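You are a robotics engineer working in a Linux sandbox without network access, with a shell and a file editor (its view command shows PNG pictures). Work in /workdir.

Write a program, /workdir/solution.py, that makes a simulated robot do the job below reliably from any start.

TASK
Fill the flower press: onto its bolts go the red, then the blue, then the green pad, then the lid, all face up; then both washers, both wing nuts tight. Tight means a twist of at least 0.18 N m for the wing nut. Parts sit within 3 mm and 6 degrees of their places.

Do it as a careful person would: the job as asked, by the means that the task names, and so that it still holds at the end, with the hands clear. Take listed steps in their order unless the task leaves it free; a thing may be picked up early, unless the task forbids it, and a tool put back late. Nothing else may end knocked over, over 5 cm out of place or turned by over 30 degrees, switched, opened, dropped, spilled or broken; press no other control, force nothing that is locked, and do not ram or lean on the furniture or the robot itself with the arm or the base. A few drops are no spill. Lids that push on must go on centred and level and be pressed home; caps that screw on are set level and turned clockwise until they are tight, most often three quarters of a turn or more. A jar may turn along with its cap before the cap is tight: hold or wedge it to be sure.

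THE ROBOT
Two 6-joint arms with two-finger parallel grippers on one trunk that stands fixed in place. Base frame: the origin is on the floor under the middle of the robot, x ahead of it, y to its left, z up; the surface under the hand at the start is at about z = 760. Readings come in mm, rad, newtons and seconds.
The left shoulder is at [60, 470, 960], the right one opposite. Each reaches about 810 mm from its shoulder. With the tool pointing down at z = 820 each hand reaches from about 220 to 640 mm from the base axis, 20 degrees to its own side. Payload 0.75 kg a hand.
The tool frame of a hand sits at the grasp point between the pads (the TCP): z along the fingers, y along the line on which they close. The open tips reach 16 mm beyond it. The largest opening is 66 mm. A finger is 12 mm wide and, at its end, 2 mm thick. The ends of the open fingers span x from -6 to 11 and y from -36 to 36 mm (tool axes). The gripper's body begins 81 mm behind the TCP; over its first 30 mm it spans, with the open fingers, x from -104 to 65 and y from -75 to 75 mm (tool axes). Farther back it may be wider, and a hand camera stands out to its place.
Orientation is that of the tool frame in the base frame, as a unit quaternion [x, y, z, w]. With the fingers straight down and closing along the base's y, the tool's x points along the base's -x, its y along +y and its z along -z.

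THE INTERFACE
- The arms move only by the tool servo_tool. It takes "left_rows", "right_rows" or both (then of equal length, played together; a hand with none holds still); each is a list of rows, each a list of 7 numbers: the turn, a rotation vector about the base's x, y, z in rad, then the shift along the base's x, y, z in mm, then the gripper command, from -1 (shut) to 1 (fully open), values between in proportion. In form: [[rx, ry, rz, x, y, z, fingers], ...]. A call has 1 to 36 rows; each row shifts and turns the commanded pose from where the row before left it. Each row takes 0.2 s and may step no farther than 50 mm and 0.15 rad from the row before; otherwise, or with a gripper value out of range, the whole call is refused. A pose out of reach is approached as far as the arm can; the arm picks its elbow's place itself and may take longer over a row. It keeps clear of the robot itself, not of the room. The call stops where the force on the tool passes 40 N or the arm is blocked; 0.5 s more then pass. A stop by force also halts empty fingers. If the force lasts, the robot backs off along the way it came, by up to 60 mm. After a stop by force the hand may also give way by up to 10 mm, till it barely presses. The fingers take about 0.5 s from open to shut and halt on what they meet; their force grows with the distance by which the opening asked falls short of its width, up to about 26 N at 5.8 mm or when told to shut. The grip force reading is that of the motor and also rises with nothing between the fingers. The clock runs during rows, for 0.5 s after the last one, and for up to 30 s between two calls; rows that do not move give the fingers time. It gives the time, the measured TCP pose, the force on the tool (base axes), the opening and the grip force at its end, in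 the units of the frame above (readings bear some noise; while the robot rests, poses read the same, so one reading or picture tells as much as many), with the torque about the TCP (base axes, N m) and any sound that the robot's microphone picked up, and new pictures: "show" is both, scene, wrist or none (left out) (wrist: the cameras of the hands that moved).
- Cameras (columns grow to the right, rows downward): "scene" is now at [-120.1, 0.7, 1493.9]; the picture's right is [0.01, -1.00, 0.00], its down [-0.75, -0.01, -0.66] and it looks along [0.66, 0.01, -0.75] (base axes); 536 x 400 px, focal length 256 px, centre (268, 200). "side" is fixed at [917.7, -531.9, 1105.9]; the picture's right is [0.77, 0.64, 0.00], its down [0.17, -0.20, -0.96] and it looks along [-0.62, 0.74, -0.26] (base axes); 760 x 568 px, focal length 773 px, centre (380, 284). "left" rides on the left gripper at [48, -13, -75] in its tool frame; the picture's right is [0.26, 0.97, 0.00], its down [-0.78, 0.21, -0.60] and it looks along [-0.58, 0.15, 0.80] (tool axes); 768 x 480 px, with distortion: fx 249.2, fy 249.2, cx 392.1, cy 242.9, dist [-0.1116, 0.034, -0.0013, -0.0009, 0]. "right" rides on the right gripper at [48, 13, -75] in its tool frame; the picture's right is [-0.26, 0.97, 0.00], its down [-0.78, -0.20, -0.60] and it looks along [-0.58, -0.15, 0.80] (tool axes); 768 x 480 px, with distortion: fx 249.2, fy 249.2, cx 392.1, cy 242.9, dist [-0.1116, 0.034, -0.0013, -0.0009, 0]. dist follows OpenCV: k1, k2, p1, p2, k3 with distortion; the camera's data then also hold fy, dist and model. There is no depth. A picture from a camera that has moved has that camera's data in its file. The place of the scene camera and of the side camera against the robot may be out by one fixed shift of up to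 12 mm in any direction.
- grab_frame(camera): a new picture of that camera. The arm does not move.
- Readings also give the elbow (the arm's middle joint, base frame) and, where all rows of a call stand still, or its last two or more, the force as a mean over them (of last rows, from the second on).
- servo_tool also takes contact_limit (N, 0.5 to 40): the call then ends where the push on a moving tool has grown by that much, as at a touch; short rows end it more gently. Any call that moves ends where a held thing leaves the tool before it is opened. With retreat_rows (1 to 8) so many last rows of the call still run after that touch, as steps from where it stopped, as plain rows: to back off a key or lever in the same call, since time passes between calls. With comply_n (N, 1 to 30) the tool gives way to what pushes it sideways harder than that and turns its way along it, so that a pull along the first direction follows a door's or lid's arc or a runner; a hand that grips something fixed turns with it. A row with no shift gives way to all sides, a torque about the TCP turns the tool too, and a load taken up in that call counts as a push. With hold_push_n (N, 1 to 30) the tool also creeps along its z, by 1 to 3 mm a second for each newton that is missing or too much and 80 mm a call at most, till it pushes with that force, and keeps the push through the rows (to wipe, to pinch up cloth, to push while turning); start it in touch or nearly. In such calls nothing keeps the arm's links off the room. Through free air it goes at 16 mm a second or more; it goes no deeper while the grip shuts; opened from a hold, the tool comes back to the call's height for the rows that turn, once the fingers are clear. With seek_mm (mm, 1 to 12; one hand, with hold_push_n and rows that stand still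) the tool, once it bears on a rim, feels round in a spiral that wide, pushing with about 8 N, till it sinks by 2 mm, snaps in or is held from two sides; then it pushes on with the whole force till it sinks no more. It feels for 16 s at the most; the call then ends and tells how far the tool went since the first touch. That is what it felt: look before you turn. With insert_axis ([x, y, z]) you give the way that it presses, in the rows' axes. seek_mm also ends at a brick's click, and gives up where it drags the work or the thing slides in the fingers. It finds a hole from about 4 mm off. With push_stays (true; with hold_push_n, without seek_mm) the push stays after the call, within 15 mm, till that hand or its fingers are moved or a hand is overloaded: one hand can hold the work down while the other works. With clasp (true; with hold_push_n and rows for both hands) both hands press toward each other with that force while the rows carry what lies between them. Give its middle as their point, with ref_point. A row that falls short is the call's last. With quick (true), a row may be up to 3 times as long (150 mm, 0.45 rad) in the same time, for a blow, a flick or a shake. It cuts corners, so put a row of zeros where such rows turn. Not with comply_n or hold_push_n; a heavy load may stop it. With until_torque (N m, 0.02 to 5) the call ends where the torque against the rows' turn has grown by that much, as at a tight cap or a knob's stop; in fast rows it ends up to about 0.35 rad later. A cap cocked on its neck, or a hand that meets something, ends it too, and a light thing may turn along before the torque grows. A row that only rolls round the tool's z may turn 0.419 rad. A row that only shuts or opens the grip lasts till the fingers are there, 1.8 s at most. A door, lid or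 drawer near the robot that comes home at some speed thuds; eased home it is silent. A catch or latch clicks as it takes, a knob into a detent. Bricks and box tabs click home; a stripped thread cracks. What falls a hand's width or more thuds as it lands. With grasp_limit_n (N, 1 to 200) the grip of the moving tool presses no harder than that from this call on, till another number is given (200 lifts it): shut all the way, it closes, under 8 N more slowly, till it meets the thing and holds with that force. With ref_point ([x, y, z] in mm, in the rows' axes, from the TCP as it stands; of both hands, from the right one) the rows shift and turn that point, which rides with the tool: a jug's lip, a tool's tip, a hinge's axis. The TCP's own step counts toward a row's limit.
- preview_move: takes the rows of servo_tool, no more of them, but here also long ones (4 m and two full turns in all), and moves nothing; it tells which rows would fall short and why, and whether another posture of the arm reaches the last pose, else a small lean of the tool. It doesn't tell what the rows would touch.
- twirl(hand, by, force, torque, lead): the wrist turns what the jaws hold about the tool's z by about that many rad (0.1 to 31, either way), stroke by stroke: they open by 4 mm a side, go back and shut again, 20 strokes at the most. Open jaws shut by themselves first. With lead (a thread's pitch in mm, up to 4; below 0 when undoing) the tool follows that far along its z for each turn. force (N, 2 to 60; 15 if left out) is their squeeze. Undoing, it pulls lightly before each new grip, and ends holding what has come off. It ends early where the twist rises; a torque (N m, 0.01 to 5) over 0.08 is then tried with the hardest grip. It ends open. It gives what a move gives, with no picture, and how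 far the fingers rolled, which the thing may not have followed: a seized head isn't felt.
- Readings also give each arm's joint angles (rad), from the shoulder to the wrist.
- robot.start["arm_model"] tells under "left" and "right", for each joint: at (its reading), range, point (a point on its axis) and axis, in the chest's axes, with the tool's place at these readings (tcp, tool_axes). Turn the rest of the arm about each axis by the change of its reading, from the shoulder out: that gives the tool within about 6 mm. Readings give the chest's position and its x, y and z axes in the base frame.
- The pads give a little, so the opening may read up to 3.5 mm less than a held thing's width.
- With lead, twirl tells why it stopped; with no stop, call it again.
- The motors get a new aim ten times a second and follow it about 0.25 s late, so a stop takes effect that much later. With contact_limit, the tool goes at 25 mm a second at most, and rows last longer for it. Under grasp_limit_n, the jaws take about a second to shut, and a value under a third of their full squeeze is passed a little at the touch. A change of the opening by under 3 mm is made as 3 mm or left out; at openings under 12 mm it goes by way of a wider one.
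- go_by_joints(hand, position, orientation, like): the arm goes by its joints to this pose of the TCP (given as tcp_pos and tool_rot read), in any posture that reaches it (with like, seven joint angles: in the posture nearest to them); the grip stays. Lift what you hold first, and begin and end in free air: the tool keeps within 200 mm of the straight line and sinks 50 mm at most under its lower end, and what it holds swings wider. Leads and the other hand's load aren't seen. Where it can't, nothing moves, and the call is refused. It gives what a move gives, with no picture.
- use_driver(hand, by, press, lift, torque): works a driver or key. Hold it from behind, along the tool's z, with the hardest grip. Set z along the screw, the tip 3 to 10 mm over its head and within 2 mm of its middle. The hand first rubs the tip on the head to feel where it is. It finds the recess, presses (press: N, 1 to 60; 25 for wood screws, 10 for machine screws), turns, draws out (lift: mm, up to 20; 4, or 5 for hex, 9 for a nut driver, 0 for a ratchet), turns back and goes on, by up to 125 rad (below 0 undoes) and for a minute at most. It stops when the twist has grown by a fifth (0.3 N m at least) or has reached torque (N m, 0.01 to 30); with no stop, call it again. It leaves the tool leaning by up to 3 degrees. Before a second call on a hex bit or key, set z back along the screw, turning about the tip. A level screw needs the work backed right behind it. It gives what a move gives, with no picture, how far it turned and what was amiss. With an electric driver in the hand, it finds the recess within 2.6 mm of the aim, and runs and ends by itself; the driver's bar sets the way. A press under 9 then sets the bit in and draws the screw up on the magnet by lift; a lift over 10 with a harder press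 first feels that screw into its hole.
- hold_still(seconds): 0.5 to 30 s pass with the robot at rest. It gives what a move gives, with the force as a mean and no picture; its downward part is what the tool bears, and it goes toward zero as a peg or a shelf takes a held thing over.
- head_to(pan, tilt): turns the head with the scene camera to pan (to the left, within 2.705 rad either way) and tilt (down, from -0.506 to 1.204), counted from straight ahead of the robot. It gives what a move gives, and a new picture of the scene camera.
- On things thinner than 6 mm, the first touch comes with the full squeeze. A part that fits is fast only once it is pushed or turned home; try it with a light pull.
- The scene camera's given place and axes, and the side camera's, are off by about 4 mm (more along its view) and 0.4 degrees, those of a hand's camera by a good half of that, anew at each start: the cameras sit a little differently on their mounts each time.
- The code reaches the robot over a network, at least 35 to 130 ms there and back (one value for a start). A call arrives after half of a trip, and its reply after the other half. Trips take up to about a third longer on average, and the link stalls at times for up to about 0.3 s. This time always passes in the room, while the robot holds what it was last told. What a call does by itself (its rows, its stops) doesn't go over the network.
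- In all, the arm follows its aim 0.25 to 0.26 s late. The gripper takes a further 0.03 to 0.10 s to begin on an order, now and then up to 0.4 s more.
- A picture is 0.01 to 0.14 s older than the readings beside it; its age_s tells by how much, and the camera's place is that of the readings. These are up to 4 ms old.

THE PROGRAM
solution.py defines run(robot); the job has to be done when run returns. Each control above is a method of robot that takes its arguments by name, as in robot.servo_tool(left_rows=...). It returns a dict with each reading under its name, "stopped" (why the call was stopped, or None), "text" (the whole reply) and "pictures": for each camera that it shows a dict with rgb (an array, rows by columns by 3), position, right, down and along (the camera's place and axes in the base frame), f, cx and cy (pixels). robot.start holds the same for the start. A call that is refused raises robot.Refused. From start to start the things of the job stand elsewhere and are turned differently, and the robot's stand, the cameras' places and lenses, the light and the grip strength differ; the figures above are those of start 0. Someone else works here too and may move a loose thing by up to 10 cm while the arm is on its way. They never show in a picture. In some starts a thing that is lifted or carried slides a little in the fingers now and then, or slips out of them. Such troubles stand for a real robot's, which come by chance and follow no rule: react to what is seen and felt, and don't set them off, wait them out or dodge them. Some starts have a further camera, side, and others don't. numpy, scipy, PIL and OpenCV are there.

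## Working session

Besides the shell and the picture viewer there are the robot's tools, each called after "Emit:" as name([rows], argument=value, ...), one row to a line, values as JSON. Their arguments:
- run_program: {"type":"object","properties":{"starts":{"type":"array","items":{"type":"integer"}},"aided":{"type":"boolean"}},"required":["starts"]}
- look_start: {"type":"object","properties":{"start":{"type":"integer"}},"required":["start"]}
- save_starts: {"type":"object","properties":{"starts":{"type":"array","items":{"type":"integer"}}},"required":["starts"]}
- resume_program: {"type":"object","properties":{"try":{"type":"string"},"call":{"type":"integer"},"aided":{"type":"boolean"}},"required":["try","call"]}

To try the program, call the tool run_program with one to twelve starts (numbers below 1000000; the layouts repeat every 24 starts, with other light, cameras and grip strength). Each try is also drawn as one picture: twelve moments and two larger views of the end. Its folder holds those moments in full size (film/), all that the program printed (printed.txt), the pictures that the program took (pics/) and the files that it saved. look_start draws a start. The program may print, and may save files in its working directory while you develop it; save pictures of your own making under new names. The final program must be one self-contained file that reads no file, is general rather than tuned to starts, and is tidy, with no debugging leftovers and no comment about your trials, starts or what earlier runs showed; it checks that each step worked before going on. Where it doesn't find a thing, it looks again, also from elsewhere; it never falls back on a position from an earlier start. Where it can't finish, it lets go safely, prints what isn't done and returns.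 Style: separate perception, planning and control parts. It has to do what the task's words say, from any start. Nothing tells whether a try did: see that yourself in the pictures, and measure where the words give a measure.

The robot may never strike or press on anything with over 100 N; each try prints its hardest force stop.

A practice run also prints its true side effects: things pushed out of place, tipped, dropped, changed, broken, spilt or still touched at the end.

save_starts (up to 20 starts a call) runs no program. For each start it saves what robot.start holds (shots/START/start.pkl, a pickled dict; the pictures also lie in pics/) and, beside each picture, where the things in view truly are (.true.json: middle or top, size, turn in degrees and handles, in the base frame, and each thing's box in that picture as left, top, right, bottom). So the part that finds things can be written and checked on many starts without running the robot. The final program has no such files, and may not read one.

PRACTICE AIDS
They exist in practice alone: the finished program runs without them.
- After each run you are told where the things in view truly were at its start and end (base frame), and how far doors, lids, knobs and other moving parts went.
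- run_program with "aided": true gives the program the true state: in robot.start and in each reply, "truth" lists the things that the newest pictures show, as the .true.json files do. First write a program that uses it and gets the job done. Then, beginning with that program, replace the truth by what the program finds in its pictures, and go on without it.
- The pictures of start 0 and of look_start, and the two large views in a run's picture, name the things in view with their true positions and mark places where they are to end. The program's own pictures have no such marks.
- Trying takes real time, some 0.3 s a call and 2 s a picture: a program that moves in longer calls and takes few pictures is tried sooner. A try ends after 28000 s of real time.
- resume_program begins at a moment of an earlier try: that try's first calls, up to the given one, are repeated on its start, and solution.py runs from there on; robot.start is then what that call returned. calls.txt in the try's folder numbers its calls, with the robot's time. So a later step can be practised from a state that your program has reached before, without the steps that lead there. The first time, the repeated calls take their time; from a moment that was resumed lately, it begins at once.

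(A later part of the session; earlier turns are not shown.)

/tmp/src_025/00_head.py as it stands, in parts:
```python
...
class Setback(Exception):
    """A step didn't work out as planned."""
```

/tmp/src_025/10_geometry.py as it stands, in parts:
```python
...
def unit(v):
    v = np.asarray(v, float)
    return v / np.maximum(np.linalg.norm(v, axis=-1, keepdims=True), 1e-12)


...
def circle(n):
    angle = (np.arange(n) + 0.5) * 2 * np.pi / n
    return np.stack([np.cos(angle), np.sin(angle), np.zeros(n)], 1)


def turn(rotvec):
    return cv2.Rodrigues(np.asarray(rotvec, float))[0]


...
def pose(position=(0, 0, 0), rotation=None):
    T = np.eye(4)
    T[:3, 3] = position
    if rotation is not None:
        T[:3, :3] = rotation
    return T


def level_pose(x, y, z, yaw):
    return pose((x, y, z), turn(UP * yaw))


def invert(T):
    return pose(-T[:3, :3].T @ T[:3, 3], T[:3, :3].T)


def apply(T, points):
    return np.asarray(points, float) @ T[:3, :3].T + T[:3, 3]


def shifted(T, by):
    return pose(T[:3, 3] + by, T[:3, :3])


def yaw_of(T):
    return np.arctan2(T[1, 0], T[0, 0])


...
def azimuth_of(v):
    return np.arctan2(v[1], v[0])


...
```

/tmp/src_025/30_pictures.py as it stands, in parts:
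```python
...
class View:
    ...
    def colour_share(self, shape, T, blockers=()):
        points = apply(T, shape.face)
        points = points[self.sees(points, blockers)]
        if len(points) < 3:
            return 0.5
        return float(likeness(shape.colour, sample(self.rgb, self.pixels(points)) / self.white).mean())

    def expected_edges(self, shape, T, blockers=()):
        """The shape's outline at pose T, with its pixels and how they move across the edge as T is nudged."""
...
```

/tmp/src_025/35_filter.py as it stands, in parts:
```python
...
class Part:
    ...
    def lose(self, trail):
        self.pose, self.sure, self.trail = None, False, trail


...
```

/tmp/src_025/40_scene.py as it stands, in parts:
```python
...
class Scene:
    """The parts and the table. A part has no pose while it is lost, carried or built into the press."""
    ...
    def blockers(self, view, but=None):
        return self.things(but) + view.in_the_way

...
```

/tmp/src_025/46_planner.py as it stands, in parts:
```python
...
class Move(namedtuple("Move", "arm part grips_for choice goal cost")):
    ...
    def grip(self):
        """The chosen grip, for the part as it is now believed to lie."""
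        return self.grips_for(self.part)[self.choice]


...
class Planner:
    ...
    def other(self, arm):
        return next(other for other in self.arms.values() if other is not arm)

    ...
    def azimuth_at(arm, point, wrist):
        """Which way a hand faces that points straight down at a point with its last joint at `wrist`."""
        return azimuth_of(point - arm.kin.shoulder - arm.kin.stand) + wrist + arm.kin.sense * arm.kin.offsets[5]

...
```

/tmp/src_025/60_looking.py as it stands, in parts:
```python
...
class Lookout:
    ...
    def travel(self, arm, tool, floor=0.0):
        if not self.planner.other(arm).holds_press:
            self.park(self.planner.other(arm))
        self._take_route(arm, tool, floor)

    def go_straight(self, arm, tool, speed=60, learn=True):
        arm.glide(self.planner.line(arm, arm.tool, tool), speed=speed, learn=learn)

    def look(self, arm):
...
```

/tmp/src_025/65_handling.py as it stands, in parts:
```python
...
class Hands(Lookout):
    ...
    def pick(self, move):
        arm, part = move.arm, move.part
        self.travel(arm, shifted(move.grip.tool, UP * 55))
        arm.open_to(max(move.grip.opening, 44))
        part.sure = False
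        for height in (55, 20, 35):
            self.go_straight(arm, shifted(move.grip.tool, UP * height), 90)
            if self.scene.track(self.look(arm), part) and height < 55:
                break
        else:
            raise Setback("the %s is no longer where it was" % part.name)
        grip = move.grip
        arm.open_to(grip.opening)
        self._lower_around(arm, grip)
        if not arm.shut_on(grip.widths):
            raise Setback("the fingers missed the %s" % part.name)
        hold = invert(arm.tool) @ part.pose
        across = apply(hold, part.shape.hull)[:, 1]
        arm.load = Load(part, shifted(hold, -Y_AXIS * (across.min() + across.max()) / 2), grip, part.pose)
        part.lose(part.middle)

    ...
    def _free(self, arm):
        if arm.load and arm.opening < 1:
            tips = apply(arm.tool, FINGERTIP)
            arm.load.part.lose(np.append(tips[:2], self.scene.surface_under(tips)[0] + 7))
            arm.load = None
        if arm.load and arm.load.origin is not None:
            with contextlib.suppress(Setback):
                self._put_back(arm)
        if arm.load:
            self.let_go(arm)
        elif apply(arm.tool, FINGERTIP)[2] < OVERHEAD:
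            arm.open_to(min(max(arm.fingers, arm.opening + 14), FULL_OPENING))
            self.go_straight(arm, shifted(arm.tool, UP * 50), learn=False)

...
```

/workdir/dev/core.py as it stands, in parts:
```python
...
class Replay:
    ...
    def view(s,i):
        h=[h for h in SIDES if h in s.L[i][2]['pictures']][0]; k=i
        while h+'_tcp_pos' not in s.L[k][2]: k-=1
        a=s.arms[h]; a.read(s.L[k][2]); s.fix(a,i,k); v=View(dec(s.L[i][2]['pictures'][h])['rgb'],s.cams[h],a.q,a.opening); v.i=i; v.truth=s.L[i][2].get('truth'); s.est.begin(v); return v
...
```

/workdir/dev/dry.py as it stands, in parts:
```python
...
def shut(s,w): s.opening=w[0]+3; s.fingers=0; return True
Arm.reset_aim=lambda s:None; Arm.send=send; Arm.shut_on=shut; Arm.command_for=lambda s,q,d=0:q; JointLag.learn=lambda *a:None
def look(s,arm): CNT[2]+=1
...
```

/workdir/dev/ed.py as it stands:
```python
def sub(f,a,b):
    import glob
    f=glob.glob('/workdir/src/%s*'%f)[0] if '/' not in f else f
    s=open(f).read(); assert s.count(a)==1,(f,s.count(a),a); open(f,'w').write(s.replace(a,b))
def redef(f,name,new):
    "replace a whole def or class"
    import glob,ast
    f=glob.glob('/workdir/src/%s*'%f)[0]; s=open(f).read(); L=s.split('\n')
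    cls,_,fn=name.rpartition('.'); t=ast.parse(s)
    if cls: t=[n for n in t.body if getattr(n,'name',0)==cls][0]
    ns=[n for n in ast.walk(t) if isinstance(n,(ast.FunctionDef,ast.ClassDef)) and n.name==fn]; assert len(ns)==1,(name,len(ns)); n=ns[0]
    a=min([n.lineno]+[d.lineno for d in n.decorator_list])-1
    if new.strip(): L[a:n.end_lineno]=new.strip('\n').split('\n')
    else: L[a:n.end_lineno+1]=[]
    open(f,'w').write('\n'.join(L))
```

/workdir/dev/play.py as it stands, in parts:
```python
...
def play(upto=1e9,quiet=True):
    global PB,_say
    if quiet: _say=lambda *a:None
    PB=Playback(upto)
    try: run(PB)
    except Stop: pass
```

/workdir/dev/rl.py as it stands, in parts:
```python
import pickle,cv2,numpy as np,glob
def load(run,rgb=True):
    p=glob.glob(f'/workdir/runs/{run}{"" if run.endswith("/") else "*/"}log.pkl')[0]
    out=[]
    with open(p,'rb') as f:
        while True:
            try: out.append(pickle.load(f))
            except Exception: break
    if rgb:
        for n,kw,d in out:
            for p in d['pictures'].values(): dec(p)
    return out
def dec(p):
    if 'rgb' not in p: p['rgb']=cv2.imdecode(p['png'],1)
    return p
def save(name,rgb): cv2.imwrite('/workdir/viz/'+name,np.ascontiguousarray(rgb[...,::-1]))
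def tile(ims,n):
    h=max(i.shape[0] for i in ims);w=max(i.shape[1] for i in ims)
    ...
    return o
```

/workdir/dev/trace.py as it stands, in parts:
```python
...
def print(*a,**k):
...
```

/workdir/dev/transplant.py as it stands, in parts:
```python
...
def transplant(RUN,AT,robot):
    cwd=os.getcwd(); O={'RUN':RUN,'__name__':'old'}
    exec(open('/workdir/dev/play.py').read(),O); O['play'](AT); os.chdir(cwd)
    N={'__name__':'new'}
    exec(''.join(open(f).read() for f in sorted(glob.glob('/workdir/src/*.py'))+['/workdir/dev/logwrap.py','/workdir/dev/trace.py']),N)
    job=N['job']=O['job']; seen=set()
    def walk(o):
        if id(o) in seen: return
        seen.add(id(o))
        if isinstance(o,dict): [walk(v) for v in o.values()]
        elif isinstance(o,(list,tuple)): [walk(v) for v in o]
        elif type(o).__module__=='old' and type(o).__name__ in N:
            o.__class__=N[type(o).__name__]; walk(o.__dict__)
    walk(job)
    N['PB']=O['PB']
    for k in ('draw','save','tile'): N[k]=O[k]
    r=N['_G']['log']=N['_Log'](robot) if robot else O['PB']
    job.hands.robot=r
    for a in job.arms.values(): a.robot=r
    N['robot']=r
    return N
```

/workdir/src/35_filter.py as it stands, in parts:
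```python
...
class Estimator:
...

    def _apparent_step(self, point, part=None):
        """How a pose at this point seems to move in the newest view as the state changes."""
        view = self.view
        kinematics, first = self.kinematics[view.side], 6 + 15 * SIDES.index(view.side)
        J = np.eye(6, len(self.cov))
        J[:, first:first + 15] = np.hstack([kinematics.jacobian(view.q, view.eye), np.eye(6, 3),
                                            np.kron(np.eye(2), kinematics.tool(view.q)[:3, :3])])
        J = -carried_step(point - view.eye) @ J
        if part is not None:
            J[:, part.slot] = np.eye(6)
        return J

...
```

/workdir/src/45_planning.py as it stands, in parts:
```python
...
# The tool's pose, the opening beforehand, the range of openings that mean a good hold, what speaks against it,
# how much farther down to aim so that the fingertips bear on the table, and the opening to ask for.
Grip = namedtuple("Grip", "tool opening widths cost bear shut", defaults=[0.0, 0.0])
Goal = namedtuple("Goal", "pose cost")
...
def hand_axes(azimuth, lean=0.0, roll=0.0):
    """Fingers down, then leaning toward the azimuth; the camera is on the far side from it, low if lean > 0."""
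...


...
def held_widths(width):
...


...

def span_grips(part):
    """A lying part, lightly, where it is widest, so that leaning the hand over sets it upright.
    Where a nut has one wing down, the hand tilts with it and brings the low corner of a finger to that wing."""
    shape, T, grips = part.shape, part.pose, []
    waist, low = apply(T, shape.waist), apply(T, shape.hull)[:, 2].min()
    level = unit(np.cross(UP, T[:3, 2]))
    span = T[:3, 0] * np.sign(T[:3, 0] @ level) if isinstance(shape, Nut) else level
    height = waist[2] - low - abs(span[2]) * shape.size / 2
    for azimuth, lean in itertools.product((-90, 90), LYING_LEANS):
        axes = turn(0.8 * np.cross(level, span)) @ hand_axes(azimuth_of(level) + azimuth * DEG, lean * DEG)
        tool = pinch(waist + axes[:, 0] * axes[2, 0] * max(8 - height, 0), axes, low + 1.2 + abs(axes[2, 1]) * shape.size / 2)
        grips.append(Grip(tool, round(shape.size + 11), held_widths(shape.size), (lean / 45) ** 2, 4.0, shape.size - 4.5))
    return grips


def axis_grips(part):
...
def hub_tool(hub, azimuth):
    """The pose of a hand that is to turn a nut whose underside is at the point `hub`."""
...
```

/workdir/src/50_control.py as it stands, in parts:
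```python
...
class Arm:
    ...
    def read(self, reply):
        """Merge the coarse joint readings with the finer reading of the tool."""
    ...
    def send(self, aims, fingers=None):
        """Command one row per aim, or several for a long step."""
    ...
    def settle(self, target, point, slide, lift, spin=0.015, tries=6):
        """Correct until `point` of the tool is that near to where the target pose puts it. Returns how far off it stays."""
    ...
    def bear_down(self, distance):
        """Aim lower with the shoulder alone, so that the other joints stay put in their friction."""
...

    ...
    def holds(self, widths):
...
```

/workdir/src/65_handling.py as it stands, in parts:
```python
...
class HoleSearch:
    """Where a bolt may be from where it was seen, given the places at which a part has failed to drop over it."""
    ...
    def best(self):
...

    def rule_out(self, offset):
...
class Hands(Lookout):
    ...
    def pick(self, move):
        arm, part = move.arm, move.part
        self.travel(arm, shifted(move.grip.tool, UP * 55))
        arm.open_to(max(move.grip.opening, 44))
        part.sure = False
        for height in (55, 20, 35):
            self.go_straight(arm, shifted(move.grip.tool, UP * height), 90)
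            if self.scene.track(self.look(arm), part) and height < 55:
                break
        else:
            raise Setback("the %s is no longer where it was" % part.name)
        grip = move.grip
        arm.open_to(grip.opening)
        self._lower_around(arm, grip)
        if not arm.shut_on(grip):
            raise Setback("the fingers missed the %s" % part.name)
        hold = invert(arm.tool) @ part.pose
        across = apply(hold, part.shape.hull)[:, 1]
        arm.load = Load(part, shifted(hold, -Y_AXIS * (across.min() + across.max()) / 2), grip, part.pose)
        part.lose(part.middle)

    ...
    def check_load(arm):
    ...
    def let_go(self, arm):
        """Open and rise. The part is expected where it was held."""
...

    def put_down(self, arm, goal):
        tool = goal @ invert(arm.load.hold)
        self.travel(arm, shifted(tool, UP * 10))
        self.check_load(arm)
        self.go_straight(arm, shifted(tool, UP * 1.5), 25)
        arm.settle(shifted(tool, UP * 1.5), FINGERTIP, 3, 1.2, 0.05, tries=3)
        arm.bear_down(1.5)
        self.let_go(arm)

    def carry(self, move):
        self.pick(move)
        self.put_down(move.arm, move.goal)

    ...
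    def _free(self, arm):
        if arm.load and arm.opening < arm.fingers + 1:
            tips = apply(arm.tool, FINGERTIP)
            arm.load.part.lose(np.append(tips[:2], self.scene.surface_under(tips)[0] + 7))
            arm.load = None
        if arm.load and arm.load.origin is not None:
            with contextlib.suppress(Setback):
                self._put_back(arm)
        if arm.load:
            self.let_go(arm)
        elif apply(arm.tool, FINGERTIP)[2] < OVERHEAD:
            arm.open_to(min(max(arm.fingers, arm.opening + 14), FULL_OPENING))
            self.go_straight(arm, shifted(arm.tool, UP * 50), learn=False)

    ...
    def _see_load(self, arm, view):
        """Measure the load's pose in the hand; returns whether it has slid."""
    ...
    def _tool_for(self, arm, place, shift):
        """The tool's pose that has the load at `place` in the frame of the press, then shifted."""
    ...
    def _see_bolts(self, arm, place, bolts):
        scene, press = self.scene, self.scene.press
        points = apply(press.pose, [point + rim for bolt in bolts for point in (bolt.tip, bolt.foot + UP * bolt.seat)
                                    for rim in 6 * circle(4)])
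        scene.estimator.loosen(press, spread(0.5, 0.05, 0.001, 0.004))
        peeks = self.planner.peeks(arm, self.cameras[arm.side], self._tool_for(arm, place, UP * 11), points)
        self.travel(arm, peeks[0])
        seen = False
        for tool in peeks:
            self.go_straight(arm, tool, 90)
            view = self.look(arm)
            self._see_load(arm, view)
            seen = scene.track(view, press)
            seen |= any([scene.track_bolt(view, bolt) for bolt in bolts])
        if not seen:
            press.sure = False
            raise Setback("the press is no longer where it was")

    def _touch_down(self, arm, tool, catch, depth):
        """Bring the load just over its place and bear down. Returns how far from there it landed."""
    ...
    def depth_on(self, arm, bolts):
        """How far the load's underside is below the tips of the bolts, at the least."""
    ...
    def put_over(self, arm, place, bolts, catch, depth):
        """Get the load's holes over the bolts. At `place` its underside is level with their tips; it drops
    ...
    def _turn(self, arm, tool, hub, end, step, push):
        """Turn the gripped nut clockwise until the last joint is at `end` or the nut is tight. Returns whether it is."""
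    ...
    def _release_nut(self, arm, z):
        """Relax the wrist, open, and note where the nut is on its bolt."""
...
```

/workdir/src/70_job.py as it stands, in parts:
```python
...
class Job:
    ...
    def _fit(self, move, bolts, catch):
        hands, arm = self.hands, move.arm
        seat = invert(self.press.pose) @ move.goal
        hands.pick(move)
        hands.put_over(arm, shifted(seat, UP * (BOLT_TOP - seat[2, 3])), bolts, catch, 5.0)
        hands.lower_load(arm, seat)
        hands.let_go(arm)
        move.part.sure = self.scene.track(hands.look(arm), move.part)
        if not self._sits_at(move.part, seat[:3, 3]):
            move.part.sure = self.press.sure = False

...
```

```bash
cd /workdir; cat > /tmp/e2.py <<'EOF'
exec(open('/workdir/dev/ed.py').read())
sub('45','''# how much farther down to aim so that the fingertips bear on the table, and the opening to ask for.
Grip = namedtuple("Grip", "tool opening widths cost bear shut", defaults=[0.0, 0.0])''','''# and how much farther down to aim so that the fingertips bear on the table.
Grip = namedtuple("Grip", "tool opening widths cost bear", defaults=[0.0])''')
redef('45','span_grips','''
def span_grips(part):
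    """A lying part where it is widest, so that leaning the hand over sets it upright. A nut may have one wing down:
    the hand tilts a little to that side, and the low corners of the fingers go to the wings' tips."""
    shape, T, grips = part.shape, part.pose, []
    foot = np.append(apply(T, shape.waist)[:2], apply(T, shape.hull)[:, 2].min())
    level = unit(np.cross(UP, T[:3, 2]))
    roll = np.cross(level, T[:3, 0]) * np.sign(T[:3, 0] @ level) * isinstance(shape, Nut)
    for azimuth, lean in itertools.product((-90, 90), LYING_LEANS):
        axes = turn(roll / 4) @ hand_axes(azimuth_of(level) + azimuth * DEG, lean * DEG)
        tips = (foot - unit(axes[:, 0] * [1, 1, 0]) * 5.3 * np.sin(2.5 * lean * DEG)
                + UP * (1.2 + np.abs(axes[2, :2]) @ [6, shape.size / 2]))
        grips.append(Grip(pose(tips - axes @ FINGERTIP, axes), round(shape.size + 10), held_widths(shape.size), (lean / 45) ** 2, 4.0))
    return grips
''')
redef('50','Arm.shut_on','''
    def shut_on(self, widths):
        """Shut gently, then hard. Returns whether the opening has come to rest in the range `widths`."""
        self.send([self.aim] * 6, np.append(np.linspace(self.opening, widths[0], 5)[1:], [0, 0]))
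        return self.holds(widths)
''')
s=open('/workdir/src/65_handling.py').read().replace('shut_on(grip)','shut_on(grip.widths)').replace('arm.opening < arm.fingers + 1','arm.opening < 1'); open('/workdir/src/65_handling.py','w').write(s)
sub('35','''    def _apparent_step(''','''    def loosen_height(self, side):
        """An arm bends differently in each posture, which its readings don't show."""
        z = 14 + 15 * SIDES.index(side)
        self.cov[z, z] += 0.8 ** 2

    def _apparent_step(''')
sub('65','''        part.sure = False
        for height in (55, 20, 35):''','''        self.scene.estimator.loosen_height(arm.side)
        part.sure = False
        for height in (55, 20, 35):''')
sub('65','''        peeks = self.planner.peeks(''','''        scene.estimator.loosen_height(arm.side)
        peeks = self.planner.peeks(''')
redef('65','Hands.put_down','''
    def put_down(self, arm, goal):
        """How the part has come to rest remains to be seen."""
        part, tool = arm.load.part, goal @ invert(arm.load.hold)
        self.travel(arm, shifted(tool, UP * 10))
        self.check_load(arm)
        self.go_straight(arm, shifted(tool, UP * 1.5), 25)
        arm.settle(shifted(tool, UP * 1.5), FINGERTIP, 3, 1.2, 0.05, tries=3)
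        arm.bear_down(1.5)
        self.let_go(arm)
        part.lose(part.middle)
''')
EOF
python3 /tmp/e2.py; cat > solution.py <<'EOF'
exec(open('/workdir/dev/transplant.py').read())
EXP='''
hands=job.hands; arm=job.arms['right']; other=job.arms['left']; bolt=job.bolts['right']; _say=lambda *a:None
def tru(): return [(t['name'][-4:],t['centre'],t.get('tilt')) for t in robot.truth if t['name']=='wing nut' and t['centre'][1]<0 or 'base' in t['name']]
T0=arm.tool; O0=other.tool; P=arm.load.hold[:3,3]
def show(tag,pic=False):
    if pic: hands.look(arm)
    print(robot.n-1,tag,apply(arm.tool,P)-apply(T0,P),'F',arm.force,'other',other.tool[:3,3]-O0[:3,3],tru() if pic else '')
def wiggle(push,dirs):
    T=arm.tool
    for d in dirs:
        hands.go_straight(arm,shifted(T,np.array(d)-UP*push),25,learn=False); show(d)
show('start',True)
W=[(0,4,0),(0,-4,0),(0,0,0),(4,0,0),(-4,0,0),(0,0,0)]
wiggle(3,W); show('after',True)
hands.go_straight(arm,shifted(T0,UP*9),25,learn=False); show('pull9',True)
hands.go_straight(arm,shifted(T0,(0,3.5,7)),25,learn=False); arm.settle(shifted(T0,(0,3.5,7)),P,0.5,1); arm.bear_down(8); show('on tip',True)
wiggle(3,W[3:]); show('after',True)
for k in range(5):
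    hands.go_straight(arm,shifted(arm.tool,UP*9),25,learn=False)
    hands._touch_down(arm,shifted(T0,UP*2.8),0.55,5.7); show('touch')
    if apply(arm.tool,P)[2]<apply(T0,P)[2]+1: break
hands._turn(arm, arm.tool, (arm.tool @ arm.load.hold)[:3, 3], -WRIST_TURN, 7.0, 3.0); show('turned',True)
T1=arm.tool; wiggle(3,W)
for h in (5,9,0): hands.go_straight(arm,shifted(T1,UP*h),25,learn=False); show('pull%d'%h,True)
'''
def run(robot):
    exec(EXP,transplant('025_start25',429,robot))
EOF
```

```text
(no output)
```

Emit:
resume_program(try="025_start25", call=429, aided=true)

```text
start 25: the program ran to its end; ended at 952 s after 60 calls; force stops 0; side effects: press base is still touched; press poppy is still touched; press nut is still touched; picture: runs/032_start25/film.png
truly, at the start (base frame, mm): flower press base middle [460.0, 101.0, 794.0], turned -90.0 degrees; poppy pad middle [293.0, -7.0, 777.0], turned -93.0 degrees; cornflower pad middle [383.0, 202.0, 777.0], turned -93.0 degrees; blotter pad middle [305.0, 207.0, 777.0], turned -93.0 degrees; flower press lid middle [370.0, -90.0, 777.0], turned -81.0 degrees; thick washer middle [479.0, 252.0, 763.0], turned -89.0 degrees; thick washer middle [453.0, -56.0, 763.0], turned -116.0 degrees; wing nut middle [488.0, 269.0, 766.0], turned 159.0 degrees; wing nut middle [465.0, -110.0, 766.0], turned -2.0 degrees; drying board middle [338.0, 98.0, 766.0], turned -93.0 degrees; sketchbook cover middle [699.0, -240.0, 762.0], turned to 180.0 degrees (shut 0.0, open 180.0); round brush middle [564.0, -475.0, 775.0], turned 90.0 degrees; large paper block middle [755.0, -15.0, 765.0], turned -87.0 degrees
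truly, at the end (base frame, mm): flower press base middle [454.0, 4.0, 794.0], turned -92.0 degrees; poppy pad middle [454.0, 3.0, 779.0], turned -92.0 degrees; cornflower pad middle [453.0, 3.0, 787.0], turned 88.0 degrees; blotter pad middle [454.0, 3.0, 796.0], turned 88.0 degrees; flower press lid middle [453.0, 4.0, 807.0], turned -92.0 degrees; thick washer middle [457.0, 78.0, 816.0], turned -167.0 degrees; thick washer middle [451.0, -70.0, 816.0], turned -72.0 degrees; wing nut middle [473.0, 273.0, 769.0], turned -58.0 degrees; wing nut middle [451.0, -70.0, 834.0], turned 86.0 degrees; drying board middle [338.0, 98.0, 766.0], turned -93.0 degrees; sketchbook cover middle [699.0, -240.0, 762.0], turned to 180.0 degrees (shut 0.0, open 180.0); large paper block middle [755.0, -15.0, 765.0], turned -87.0 degrees; sketch block middle [775.0, 190.0, 764.0], turned -95.0 degrees; round brush middle [564.0, -475.0, 775.0], turned 90.0 degrees
truly, parts that move: sketchbook cover turns from 0 (shut) to 180 (open) degrees: 180 at the start, 180 to 180 on the way, 180 at the end; painted page turns from 0 (shut) to 180 (open) degrees: -0 at the start, -0 to -0 on the way, -0 at the end
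-1.4] other [ 0.09 -0.38  0.08] [('base', [452.0, 2.0, 795.0], 1), (' nut', [447.0, -71.0, 835.0], 1)]
3 (0, 4, 0) [ 1.68  0.25 -0.4 ] F [ 1.8 -1.3  6.4] other [ 0.35  0.21 -0.2 ] 
4 (0, -4, 0) [-0.68 -0.4   0.11] F [ 2.2  2.9 -1.9] other [-0.02 -0.31 -0.01] 
5 (0, 0, 0) [ 0.42 -0.09  0.66] F [-5.1 -5.1 -0.3] other [-0.19 -0.52 -0.06] 
6 (4, 0, 0) [2.57 1.24 2.13] F [-0.8 -0.1  4.1] other [ 0.2   0.08 -0.2 ] 
7 (-4, 0, 0) [-3.19  0.48  2.74] F [ 0.9  1.3 -0.2] other [ 0.02 -0.1   0.01] 
8 (0, 0, 0) [-0.45  1.42  4.16] F [-0.4  0.4  0.4] other [ 0.   -0.12  0.02] 
10 after [0.47 1.5  3.67] F [1.9 1.6 0.3] other [ 0.   -0.12  0.02] [('base', [452.0, 3.0, 795.0], 1), (' nut', [448.0, -70.0, 839.0], 1)]
13 pull9 [ 0.65  0.56 11.  ] F [ 2.8  1.9 -0.8] other [ 0.06 -0.11  0.03] [('base', [452.0, 3.0, 795.0], 1), (' nut', [448.0, -71.0, 846.0], 1)]
23 on tip [-1.67  1.25  2.79] F [-1.6 -0.6 -0.4] other [ 0.15 -0.15 -0.14] [('base', [452.0, 3.0, 795.0], 1), (' nut', [446.0, -70.0, 838.0], 2)]
24 (4, 0, 0) [1.83 1.7  2.55] F [-1.5 -1.5 -0.8] other [ 0.15 -0.15 -0.14] 
25 (-4, 0, 0) [-4.66  1.4   2.68] F [ 0.5  0.2 -0.2] other [ 0.15 -0.15 -0.14] 
26 (0, 0, 0) [-1.39  1.77  6.18] F [-2.5 -2.6 -0.4] other [ 0.12 -0.19 -0.13] 
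28 after [-1.14  2.21  6.2 ] F [-0.1 -0.4  1. ] other [ 0.12 -0.19 -0.13] [('base', [452.0, 3.0, 795.0], 1), (' nut', [446.0, -69.0, 841.0], 2)]
41 touch [ 1.22 -0.23  0.07] F [ 0.8  1.2 -2.1] other [ 0.02 -0.29 -0.13] 
45 turned [ 1.7   0.38 -1.24] F [-4.9 -4.2  0.2] other [ 0.35  0.03 -0.2 ] [('base', [453.0, 3.0, 794.0], 0), (' nut', [450.0, -71.0, 834.0], 0)]
46 (0, 4, 0) [ 3.81  1.13 -1.3 ] F [-0.4 -2.9  0.8] other [ 0.97  0.86 -0.54] 
47 (0, -4, 0) [ 1.69  0.52 -1.13] F [ 1.4  3.8 -1.4] other [ 0.37  0.08 -0.29] 
48 (0, 0, 0) [ 2.05  0.25 -1.13] F [-0.2 -1.2 -1.3] other [ 0.29 -0.02 -0.34] 
49 (4, 0, 0) [ 3.42  0.62 -1.24] F [-4.4 -5.1 -2.1] other [ 0.55  0.22 -0.31] 
50 (-4, 0, 0) [ 0.58  0.58 -1.13] F [5.5 4.  4.5] other [ 0.21 -0.04 -0.29] 
51 (0, 0, 0) [0.92 1.14 0.73] F [-3.7 -3.9 -6.4] other [ 0.35 -0.12 -0.15] 
54 pull5 [1.28 2.67 5.49] F [ 1.5  1.8 -0.1] other [ 0.58 -0.47  0.63] [('base', [453.0, 3.0, 798.0], 2), (' nut', [449.0, -69.0, 841.0], 2)]
57 pull9 [1.05 3.01 7.2 ] F [-3.  -1.2 -4.7] other [ 0.45 -0.91  1.03] [('base', [452.0, 3.0, 799.0], 3), (' nut', [449.0, -69.0, 842.0], 3)]
60 pull0 [ 2.72  1.25 -1.05] F [-0.5  0.4 -2.3] other [ 1.26  0.77 -0.28] [('base', [454.0, 4.0, 794.0], 0), (' nut', [451.0, -70.0, 834.0], 0)]
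```

```bash
cd /workdir; cat > /tmp/e3.py <<'EOF'
exec(open('/workdir/dev/ed.py').read())
redef('65','Hands.put_over','''
    def landings(self, arm, place, bolts, catch, enough):
        """Try to get the load's holes over the bolts, and yield whenever it has sunk by `enough`.
        At `place` its underside is level with their tips; it drops over them from up to `catch` off."""
        search, depths, sunk = HoleSearch(catch), [0.0], False
        for attempt in range(12):
            if sunk or attempt % 4 == 0:
                self._see_bolts(arm, place, bolts)
            offset, level = search.best(), np.clip(np.median(depths), -2.5, 1.5)
            tool = self._tool_for(arm, place, offset - UP * level)
            search.rule_out(offset + self._touch_down(arm, tool, catch, enough + 6))
            if self._see_load(arm, self.look(arm)):
                search = HoleSearch(catch)
            depths.append(self.depth_on(arm, bolts))
            sunk = depths[-1] > level + enough
            if sunk:
                yield
            self.go_straight(arm, shifted(arm.tool, UP * 8), 30, learn=False)
        raise Setback("the %s won't go over the bolt" % arm.load.part.name)
''')
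redef('65','Hands.start_nut','''
    def _is_on_bolt(self, arm):
        """Nudge the held nut both ways along the press: on the bolt it can't move against the hand that holds the press."""
        tool, along, places = shifted(arm.tool, -UP * 3), self.scene.press.pose[:3, 0], []
        for shift in (4.5, -4.5, 0):
            self.go_straight(arm, shifted(tool, along * shift), 25, learn=False)
            places.append((arm.tool - self.planner.other(arm).tool)[:3, 3] @ along)
        self.check_load(arm)
        return places[0] - places[1] < 3

    def start_nut(self, arm, bolt):
        """Put the held nut over the bolt and turn it as far as the wrist goes, so that the thread takes."""
        tip, origin = apply(self.scene.press.pose, bolt.tip), arm.load.origin
        tool = hub_tool(tip, self.planner.azimuth_at(arm, tip, WRIST_TURN - 20 * DEG))
        place = invert(self.scene.press.pose) @ level_pose(*tip, yaw_of(tool @ arm.load.hold))
        for _ in self.landings(arm, place, [bolt], 0.55, NUT_SINKS / 3):
            angle, arm.load = arm.wrist + WRIST_TURN, arm.load._replace(origin=None)
            self._turn(arm, arm.tool, (arm.tool @ arm.load.hold)[:3, 3], -WRIST_TURN, 7.0, 4.0)
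            if self._is_on_bolt(arm):
                self._release_nut(arm, tip[2] - NUT_SINKS - PITCH * angle / (2 * np.pi))
                return
            arm.load = arm.load._replace(origin=origin)
''')
sub('70','hands.put_over(arm, shifted(seat, UP * (BOLT_TOP - seat[2, 3])), bolts, catch, 5.0)','next(hands.landings(arm, shifted(seat, UP * (BOLT_TOP - seat[2, 3])), bolts, catch, 3.0))')
EOF
python3 /tmp/e3.py; sed -n '/^ 365/,/^ 412/p' runs/025_start36/trace.txt | cut -c1-160;  sed -n '/^ 883.*==/,/^1021/p' runs/025_start39/trace.txt | cut -c1-160
```

```text
 365   716 _accept -> wing nut True 0.61 (319.1 -159.7 760.0 y65.5 t0.0)
 365   716 == tighten the right wing nut cpu 101
 365   716 pick left press (485.4 100.8 760.0 y88.6 t0.2) press c1.5 lean -30/-30 goal (443.0 12.8 759.9 y87.9 t0.2)
 371   733  _follow -> press Press 0.87 n71 d[-0.18 -1.15 -0.89  0.57 -0.16 -0.39]
 374   736  _follow -> press Press 0.87 n49 d[-0.12 -0.76 -0.86  0.61 -0.17 -0.33]
 379   743  _lower_around -> miss [-0.69 -0.36 -0.43 -0.57  0.15  0.15]
 380   745  shut_on -> True 49.4
 384   753 hold_press -> (444.5 11.7 760.0 y87.8 t0.0)
 384   753 pick right wing nut (319.1 -159.7 760.0 y65.5 t0.0) hub_grips c0.0 lean 0/0 goal (319.1 -159.7 760.0 y65.5 t0.0)
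 389   761  _follow -> wing nut Nut 0.72 n46 d[ 0.16 -0.1   0.39  0.01  0.02 -0.46]
 392   764  _follow -> wing nut Nut 0.65 n61 d[ 0.15  0.23  0.05  0.15  0.12 -0.02]
 400   776  _lower_around -> miss [-0.27 -0.11 -0.01 -0.37 -0.1   0.08]
 401   778  shut_on -> True 11.8
 405   788 held_pose -> [-3.81  0.07  3.27  1.26 26.9   3.1 ] True
 405   788 _follow -> press Press 0.78 n107 d[ 0.04 -0.73 -1.39  0.47  0.24 -0.88]
 405   788 _follow -> press Bolt 0.78 n64 d[-0.18 -0.2   0.35  0.1  -0.26 -0.08]
 408   793 held_pose -> [-0.37  0.11  0.    0.15 -0.68 -0.68] False
 408   793 _follow -> press Press 0.67 n95 d[ 0.53 -0.53 -0.47  0.03  0.39  0.12]
 408   793 _follow -> press Bolt 0.70 n59 d[-0.09 -1.02  0.3  -0.16  0.09 -0.  ]
 408   793 !! Setback in 'tighten the right wing nut': a pose is out of the right arm's reach
 412   805 let_go (318.8 -157.1 762.6 y62.5 t27.1)
 883  1776 == tighten the left wing nut cpu 178
 883  1776 pick right press (499.0 -26.2 760.0 y85.5 t0.0) press c2.0 lean -30/-30 goal (494.5 74.5 759.7 y85.3 t0.2)
 889  1792  _follow -> press Press 0.84 n67 d[0.85 0.36 0.12 0.14 0.04 0.  ]
 892  1796  _follow -> press Press None
 895  1798  _follow -> press Press 0.84 n54 d[ 0.66  0.61 -0.42  0.3  -0.04 -0.03]
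 899  1805  _lower_around -> miss [ 0.1   0.36 -0.54  0.84  0.23  0.19]
 900  1817  shut_on -> True 49.6
 902  1823 hold_press -> (496.9 74.1 760.0 y85.3 t0.0)
 902  1823 pick left wing nut (516.5 238.4 760.4 y150.9 t0.4) hub_grips c0.0 lean 0/0 goal (516.5 238.4 760.4 y150.9 t0.4)
 907  1832  _follow -> wing nut Nut 0.56 n48 d[-0.13 -0.16  0.05 -0.06  0.06 -0.19]
 910  1835  _follow -> wing nut Nut 0.62 n64 d[-0.29  0.31  0.56  0.12  0.13  0.04]
 915  1843  _lower_around -> miss [ 0.04 -0.4   0.16 -0.02  0.03  0.  ]
 916  1845  shut_on -> True 11.9
 921  1856 held_pose -> [-0.05  0.02 -0.22 -0.03 -0.05 -0.94] False
 921  1856 _follow -> press Press None
 921  1856 _follow -> press Bolt 0.76 n67 d[ 0.08 -1.81 -0.1  -0.16 -0.19 -0.08]
 924  1861 held_pose -> [ 0.01  0.07 -0.12  0.85  0.16 -0.66] False
 924  1861 _follow -> press Press 0.89 n51 d[-1.76  1.14  0.82  0.41  3.29 -0.37]
 924  1861 _follow -> press Bolt 0.73 n64 d[ 0.01 -0.38 -0.01 -0.12 -0.05 -0.01]
 935  1878 _touch_down -> landing [-0.77  1.21] miss [ 1.46 -0.68  1.4   0.33  0.32  0.12] F[-1.5 -1.3 -1.3]
 937  1879 held_pose -> [ 0.32 -0.11 -0.05  0.26  0.5  -1.44] False
 937  1879 depth_on -> 1.2
 949  1898 _touch_down -> landing [ 0.79 -0.24] miss [-1.66  0.57 -1.3   0.68  0.79  0.3 ] F[-1.3  0.8  2.6]
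 951  1899 held_pose -> [ 0.07  0.04  0.02 -0.52 -0.42 -1.02] False
 951  1899 depth_on -> -1.4
 962  1916 _touch_down -> landing [-0.52  0.15] miss [ 0.11 -0.06 -1.14  0.63 -0.02 -0.46] F[-2.3  1.1  1.8]
 964  1917 held_pose -> [ 0.08  0.03  0.16 -0.31  0.04 -0.16] False
 964  1917 depth_on -> -1.1
 975  1934 _touch_down -> landing [-0.21  0.16] miss [-0.4   0.   -0.94  0.85  0.51  0.07] F[ 2.  -1.8  4.1]
 977  1935 held_pose -> [-0.06  0.08  0.01  0.38 -0.02 -0.74] False
 977  1935 depth_on -> -0.9
 982  1944 held_pose -> [ 0.03  0.2   0.08 -0.23 -0.21 -0.07] False
 982  1944 _follow -> press Press None
 982  1944 _follow -> press Bolt 0.76 n64 d[-1.7   0.83 -0.19  0.01 -0.19  0.51]
 985  1948 held_pose -> [-0.36 -0.14  0.27 -0.27 -0.06 -2.47] False
 985  1948 _follow -> press Press 0.86 n48 d[-1.3   1.09  0.6   0.36  3.38  0.33]
 985  1948 _follow -> press Bolt 0.74 n65 d[-0.17 -0.35 -0.1  -0.2  -0.07  0.07]
 993  1963 _touch_down -> landing [ 0.18 -0.03] miss [ 0.6  -0.35 -0.08  0.02 -0.01  0.02] F[-4.1  2.8 -0.8]
 995  1964 held_pose -> [ -4.66   0.56  -0.69  -1.04 -18.24   0.87] True
 995  1964 depth_on -> 0.6
1001  1977 _touch_down -> landing [-0.11 -0.1 ] miss [-1.43  1.05 -1.05  0.27 -0.43  0.34] F[ 3.2 -2.8  3.6]
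1003  1978 held_pose -> [ 6.84  0.17  2.96  1.84 42.88 -0.19] True
1003  1978 depth_on -> 5.6
1003  1978 !! Setback in 'tighten the left wing nut': a pose is out of the left arm's reach
1003  1978 let_go (502.7 138.5 828.8 y-75.3 t43.5)
1010  1996 _follow -> press Press 0.81 n72 d[ 0.59  0.62 -0.12  0.08 -0.01  0.28]
1010  1996 inspect wing nut [501.99 144.01 834.6 ]
1021  2020 _accept -> wing nut True 0.58 (488.7 119.0 822.3 y39.5 t117.6)
```

```bash
cd /workdir; for s in 32 39 36; do awk '/== slide the press/{f=1} f' runs/025_start$s/trace.txt | head -9 | cut -c1-150; done; grep -c "press Press None" runs/025_start*/trace.txt
```

```text
1499  2650 == slide the press back to its place cpu 137
1499  2650 pick left press (493.5 41.3 760.0 y85.9 t0.0) press_grips c0.7 lean 38/38 goal (501.4 53.3 759.8 y87.3 t0.3)
1505  2664  _follow -> press Press None
1508  2667  _follow -> press Press None
1511  2670  _follow -> press Press None
1511  2670 !! Setback in 'slide the press back to its place': the press is no longer where it was
1513  2674 inspect press [493.53  41.34 812.98]
1522  2689 _accept -> press True 0.69 (494.8 41.9 760.0 y85.7 t1.0)
1522  2689 pick left press (494.8 41.9 760.0 y85.7 t1.0) press_grips c0.7 lean 38/38 goal (501.4 53.3 759.8 y87.3 t0.3)
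1374  2697 == slide the press back to its place cpu 218
1374  2697 pick left press (499.0 77.3 760.0 y84.7 t0.1) press_grips c0.7 lean 38/38 goal (518.5 64.5 759.7 y85.3 t0.2)
1379  2710  _follow -> press Press 0.68 n103 d[ 0.97  0.06  0.18 -0.02  0.5  -0.37]
1382  2713  _follow -> press Press None
1385  2716  _follow -> press Press None
1385  2716 !! Setback in 'slide the press back to its place': the press is no longer where it was
1387  2721 inspect press [499.51  77.37 813.  ]
1396  2737 _accept -> press True 0.81 (500.7 77.7 759.9 y84.4 t0.1)
1396  2737 pick left press (500.7 77.7 759.9 y84.4 t0.1) press_grips c0.7 lean 38/38 goal (518.5 64.5 759.7 y85.3 t0.2)
 833  1595 == slide the press back to its place cpu 121
 833  1595 pick left press (455.3 86.0 760.0 y88.0 t0.0) press_grips c0.8 lean -30/-30 goal (443.0 102.8 759.9 y87.9 t0.2)
 839  1611  _follow -> press Press 0.86 n69 d[-0.9   1.87 -0.93  0.67 -0.27 -0.15]
 842  1614  _follow -> press Press None
 845  1617  _follow -> press Press 0.82 n55 d[-0.7   0.73 -0.67  0.43 -0.24 -0.12]
 850  1625  _lower_around -> miss [-0.66 -0.04 -0.15 -0.19  0.19 -0.05]
 851  1627  shut_on -> True 49.6
 853  1631 hold_press -> (443.8 100.5 760.0 y87.5 t0.0)
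 858  1638 _follow -> press Press 0.83 n72 d[-0.95  0.66 -0.87  0.59 -0.18 -0.52]
runs/025_start25/trace.txt:3
runs/025_start26/trace.txt:13
runs/025_start27/trace.txt:13
runs/025_start32/trace.txt:22
runs/025_start36/trace.txt:7
runs/025_start37/trace.txt:8
runs/025_start39/trace.txt:24
runs/025_start40/trace.txt:3
runs/025_start42/trace.txt:4
runs/025_start44/trace.txt:10
```

```bash
cd /workdir; export OMP_NUM_THREADS=1 OPENBLAS_NUM_THREADS=1; cat > /tmp/a3.py <<'EOF'
import sys,pickle
RUN=sys.argv[1]; UPTO=int(sys.argv[2]); exec(open('/workdir/dev/play.py').read())
f0=Scene._follow; c0=convincing; last=[None]; ims=[]
def convincing(view,shape,s,bl):
    r=c0(view,shape,s,bl); last[0]=(s,bl); return r
def f(self,view,part,shape,play):
    last[0]=None; r=f0(self,view,part,shape,play)
    if r is None and PB.n>100 and not isinstance(shape,Bolt):
        bl=self.blockers(view,part)
        t='%d %s exp%.0f'%(PB.n-1,part.name[:5],view.expected_edges(shape,part.pose,bl).weight.sum())
        if last[0]: s=last[0][0]; t+=' s%.2f n%.0f c%.2f'%(s.support,s.amount,view.colour_share(shape,s.pose,bl))
        print(t)
        im=view.rgb.clip(0,255).astype(np.uint8)
        for u in view.expected_edges(shape,part.pose,bl).pixel: cv2.circle(im,tuple(u.round().astype(int).tolist()),2,(255,0,0),-1)
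        im=cv2.resize(im,(384,240),interpolation=cv2.INTER_AREA); cv2.putText(im,t,(3,232),0,.5,(255,255,0),1); ims.append(im)
    return r
Scene._follow=f
play(UPTO); save(sys.argv[3],tile(ims[-8:],4))
EOF
python3 /tmp/a3.py 025_start32 1512 a.png > /tmp/o1 & python3 /tmp/a3.py 025_start36 850 b.png >/tmp/o2; wait; grep exp /tmp/o1 /tmp/o2; python3 -c "
import cv2,numpy as np; cv2.imwrite('/workdir/viz/a.png',np.vstack([cv2.imread('/workdir/viz/%s.png'%c) for c in 'ab']))"
```

```text
/tmp/o1:1360 press exp40
/tmp/o1:1505 press exp104 s0.68 n105 c0.38
/tmp/o1:1508 press exp80 s0.49 n81 c0.09
/tmp/o1:1511 press exp89 s0.58 n90 c0.21
/tmp/o2:213 press exp53 s0.80 n54 c0.07
/tmp/o2:247 press exp35
/tmp/o2:618 press exp78 s0.33 n78 c0.65
/tmp/o2:638 press exp43
/tmp/o2:667 press exp35
/tmp/o2:842 press exp44
```

View /workdir/viz/a.png

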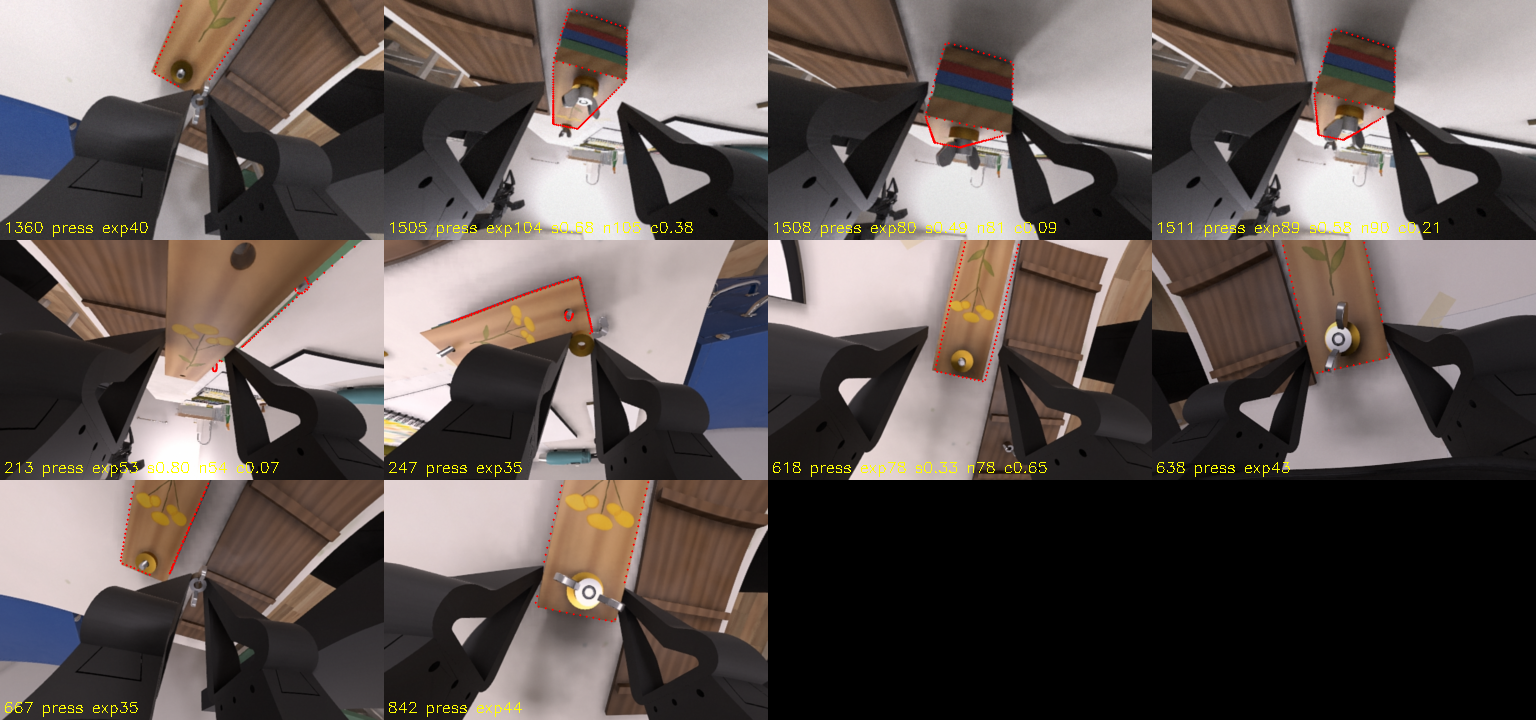

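```bash
cd /workdir; grep -c "held_pose -> None" runs/025_start*/trace.txt | tr '\n' ' '; grep -h REJECTED runs/025_start*/trace.txt | wc -l; for s in 25 32 36 37 39 40 42; do echo "# $s"; awk '/== put the red/{f=1} /== find both wing/{f=0} f' runs/025_start$s/trace.txt | awk '/pick/{printf "\n%s %s: ",$4,$5} /press Bolt/{printf "B%s/%s ",$7,$8} /press Press/{printf "P%s/%s ",$7,$8} /depth_on/{printf "[%s] ",$NF} /True$/{if($3=="held_pose")printf "SLID "}'; echo; done | cut -c1-230
```

```text
runs/025_start25/trace.txt:0 runs/025_start26/trace.txt:0 runs/025_start27/trace.txt:0 runs/025_start32/trace.txt:0 runs/025_start36/trace.txt:0 runs/025_start37/trace.txt:1 runs/025_start39/trace.txt:0 runs/025_start40/trace.txt:0 runs/025_start42/trace.txt:0 runs/025_start44/trace.txt:0 3
# 25

left red: PNone/ B0.73/n20 B0.70/n13 P0.67/n91 B0.73/n31 B0.65/n30 [5.6] 
left blue: P0.80/n86 B0.76/n31 B0.78/n21 P0.81/n64 B0.81/n23 B0.74/n13 [7.7] 
left green: P0.81/n84 B0.82/n30 B0.78/n23 P0.71/n65 B0.77/n22 B0.76/n12 [6.5] 
left lid: P0.80/n58 B0.63/n18 B0.73/n11 P0.71/n60 B0.79/n23 B0.74/n15 [6.7] 
left washer: P0.70/n87 B0.73/n16 PNone/ B0.71/n12 [7.2] 
right washer: P0.75/n75 B0.75/n19 P0.74/n84 B0.57/n19 [7.4] 
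# 32

left red: P0.68/n72 B0.65/n23 B0.74/n15 P0.76/n76 B0.72/n30 B0.69/n25 [6.9] 
left blue: P0.79/n72 B0.70/n24 B0.75/n16 P0.75/n76 B0.72/n28 B0.69/n27 [6.9] 
left green: P0.81/n73 BNone/ B0.76/n18 P0.78/n71 B0.65/n30 B0.83/n19 [6.0] 
right lid: P0.75/n54 BNone/ B0.79/n24 P0.76/n52 BNone/ B0.80/n22 [9.0] 
left washer: P0.76/n78 B0.66/n16 P0.82/n50 B0.68/n11 [-0.6] [-0.3] [6.0] 
right washer: P0.77/n80 B0.78/n18 P0.72/n88 B0.61/n18 [7.8] 
# 36

left red: PNone/ B0.63/n27 B0.73/n20 P0.80/n79 B0.79/n28 B0.68/n20 [6.2] 
left blue: P0.80/n71 BNone/ B0.78/n16 P0.74/n77 B0.81/n26 B0.86/n17 [9.9] 
left green: SLID P0.83/n76 B0.83/n26 B0.78/n19 P0.66/n77 B0.78/n26 B0.84/n15 [6.3] 
left press: P0.74/n96 P0.77/n93 P0.80/n95 
left lid: PNone/ B0.56/n12 B0.73/n9 P0.82/n62 B0.81/n27 B0.76/n11 [6.0] 
left washer: P0.71/n87 B0.69/n16 PNone/ B0.63/n12 [8.3] 
right washer: P0.73/n93 B0.63/n19 P0.63/n82 B0.54/n20 [7.1] 
# 37

left red: PNone/ BNone/ B0.77/n15 SLID PNone/ BNone/ BNone/ 
left red: P0.76/n72 B0.69/n24 B0.71/n18 PNone/ B0.81/n10 B0.53/n8 [7.2] 
left blue: SLID PNone/ BNone/ BNone/ P0.76/n67 B0.68/n18 B0.66/n9 [7.0] 
left green: PNone/ B0.72/n14 B0.72/n10 P0.81/n58 B0.74/n14 B0.60/n9 [7.2] 
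right lid: P0.81/n57 BNone/ B0.79/n32 PNone/ BNone/ B0.64/n8 [5.4] 
right washer: 
left washer: P0.79/n83 B0.73/n16 PNone/ B0.63/n12 [8.9] 
right washer: P0.71/n85 B0.72/n18 P0.70/n83 B0.57/n18 [8.4] 
# 39

left red: P0.77/n66 B0.74/n23 B0.68/n15 P0.79/n68 B0.83/n21 B0.78/n15 SLID [8.0] 
left blue: P0.70/n52 B0.60/n17 B0.75/n11 P0.83/n64 B0.70/n21 B0.71/n16 [-1.0] [-1.4] [-1.0] [3.9] 
left green: SLID P0.83/n62 B0.77/n27 B0.74/n12 PNone/ B0.75/n27 B0.75/n23 [7.9] 
right lid: PNone/ BNone/ BNone/ P0.69/n53 BNone/ B0.54/n24 [-0.6] [-0.5] [-1.3] [-0.2] PNone/ BNone/ BNone/ P0.73/n50 BNone/ B0.69/n21 [5.6] 
left washer: P0.81/n94 B0.77/n18 P0.72/n81 B0.68/n15 [3.7] 
right washer: P0.74/n109 B0.55/n13 P0.82/n106 B0.57/n7 [7.3] 
# 40

left red: P0.78/n85 B0.64/n26 B0.80/n22 P0.77/n89 B0.71/n25 B0.85/n36 [5.6] 
left blue: P0.80/n79 B0.69/n25 B0.77/n18 P0.82/n70 B0.75/n29 B0.86/n16 [8.8] 
left green: P0.77/n75 B0.72/n22 B0.71/n16 P0.80/n65 B0.70/n27 B0.85/n14 [5.8] 
left lid: P0.78/n60 B0.59/n16 B0.76/n10 P0.77/n66 B0.71/n31 B0.76/n11 [4.5] 
left washer: P0.80/n79 B0.73/n15 P0.71/n53 B0.54/n12 [7.9] 
right washer: P0.70/n94 B0.81/n19 P0.66/n87 B0.57/n18 [6.5] 
# 42

left red: P0.84/n59 B0.79/n34 BNone/ P0.77/n72 B0.69/n21 B0.80/n14 [6.4] 
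left blue: P0.74/n75 B0.54/n22 B0.82/n15 P0.80/n58 B0.77/n28 BNone/ [7.4] 
left green: P0.82/n70 B0.70/n19 B0.83/n14 P0.79/n48 B0.71/n26 BNone/ [8.3] 
left lid: P0.81/n46 B0.70/n24 BNone/ P0.79/n59 B0.54/n14 B0.78/n8 [6.7] 
left washer: P0.82/n75 B0.66/n15 P0.72/n53 B0.55/n11 [7.1] 
right washer: P0.81/n92 B0.79/n18 P0.72/n99 B0.59/n18 [8.9] 
```

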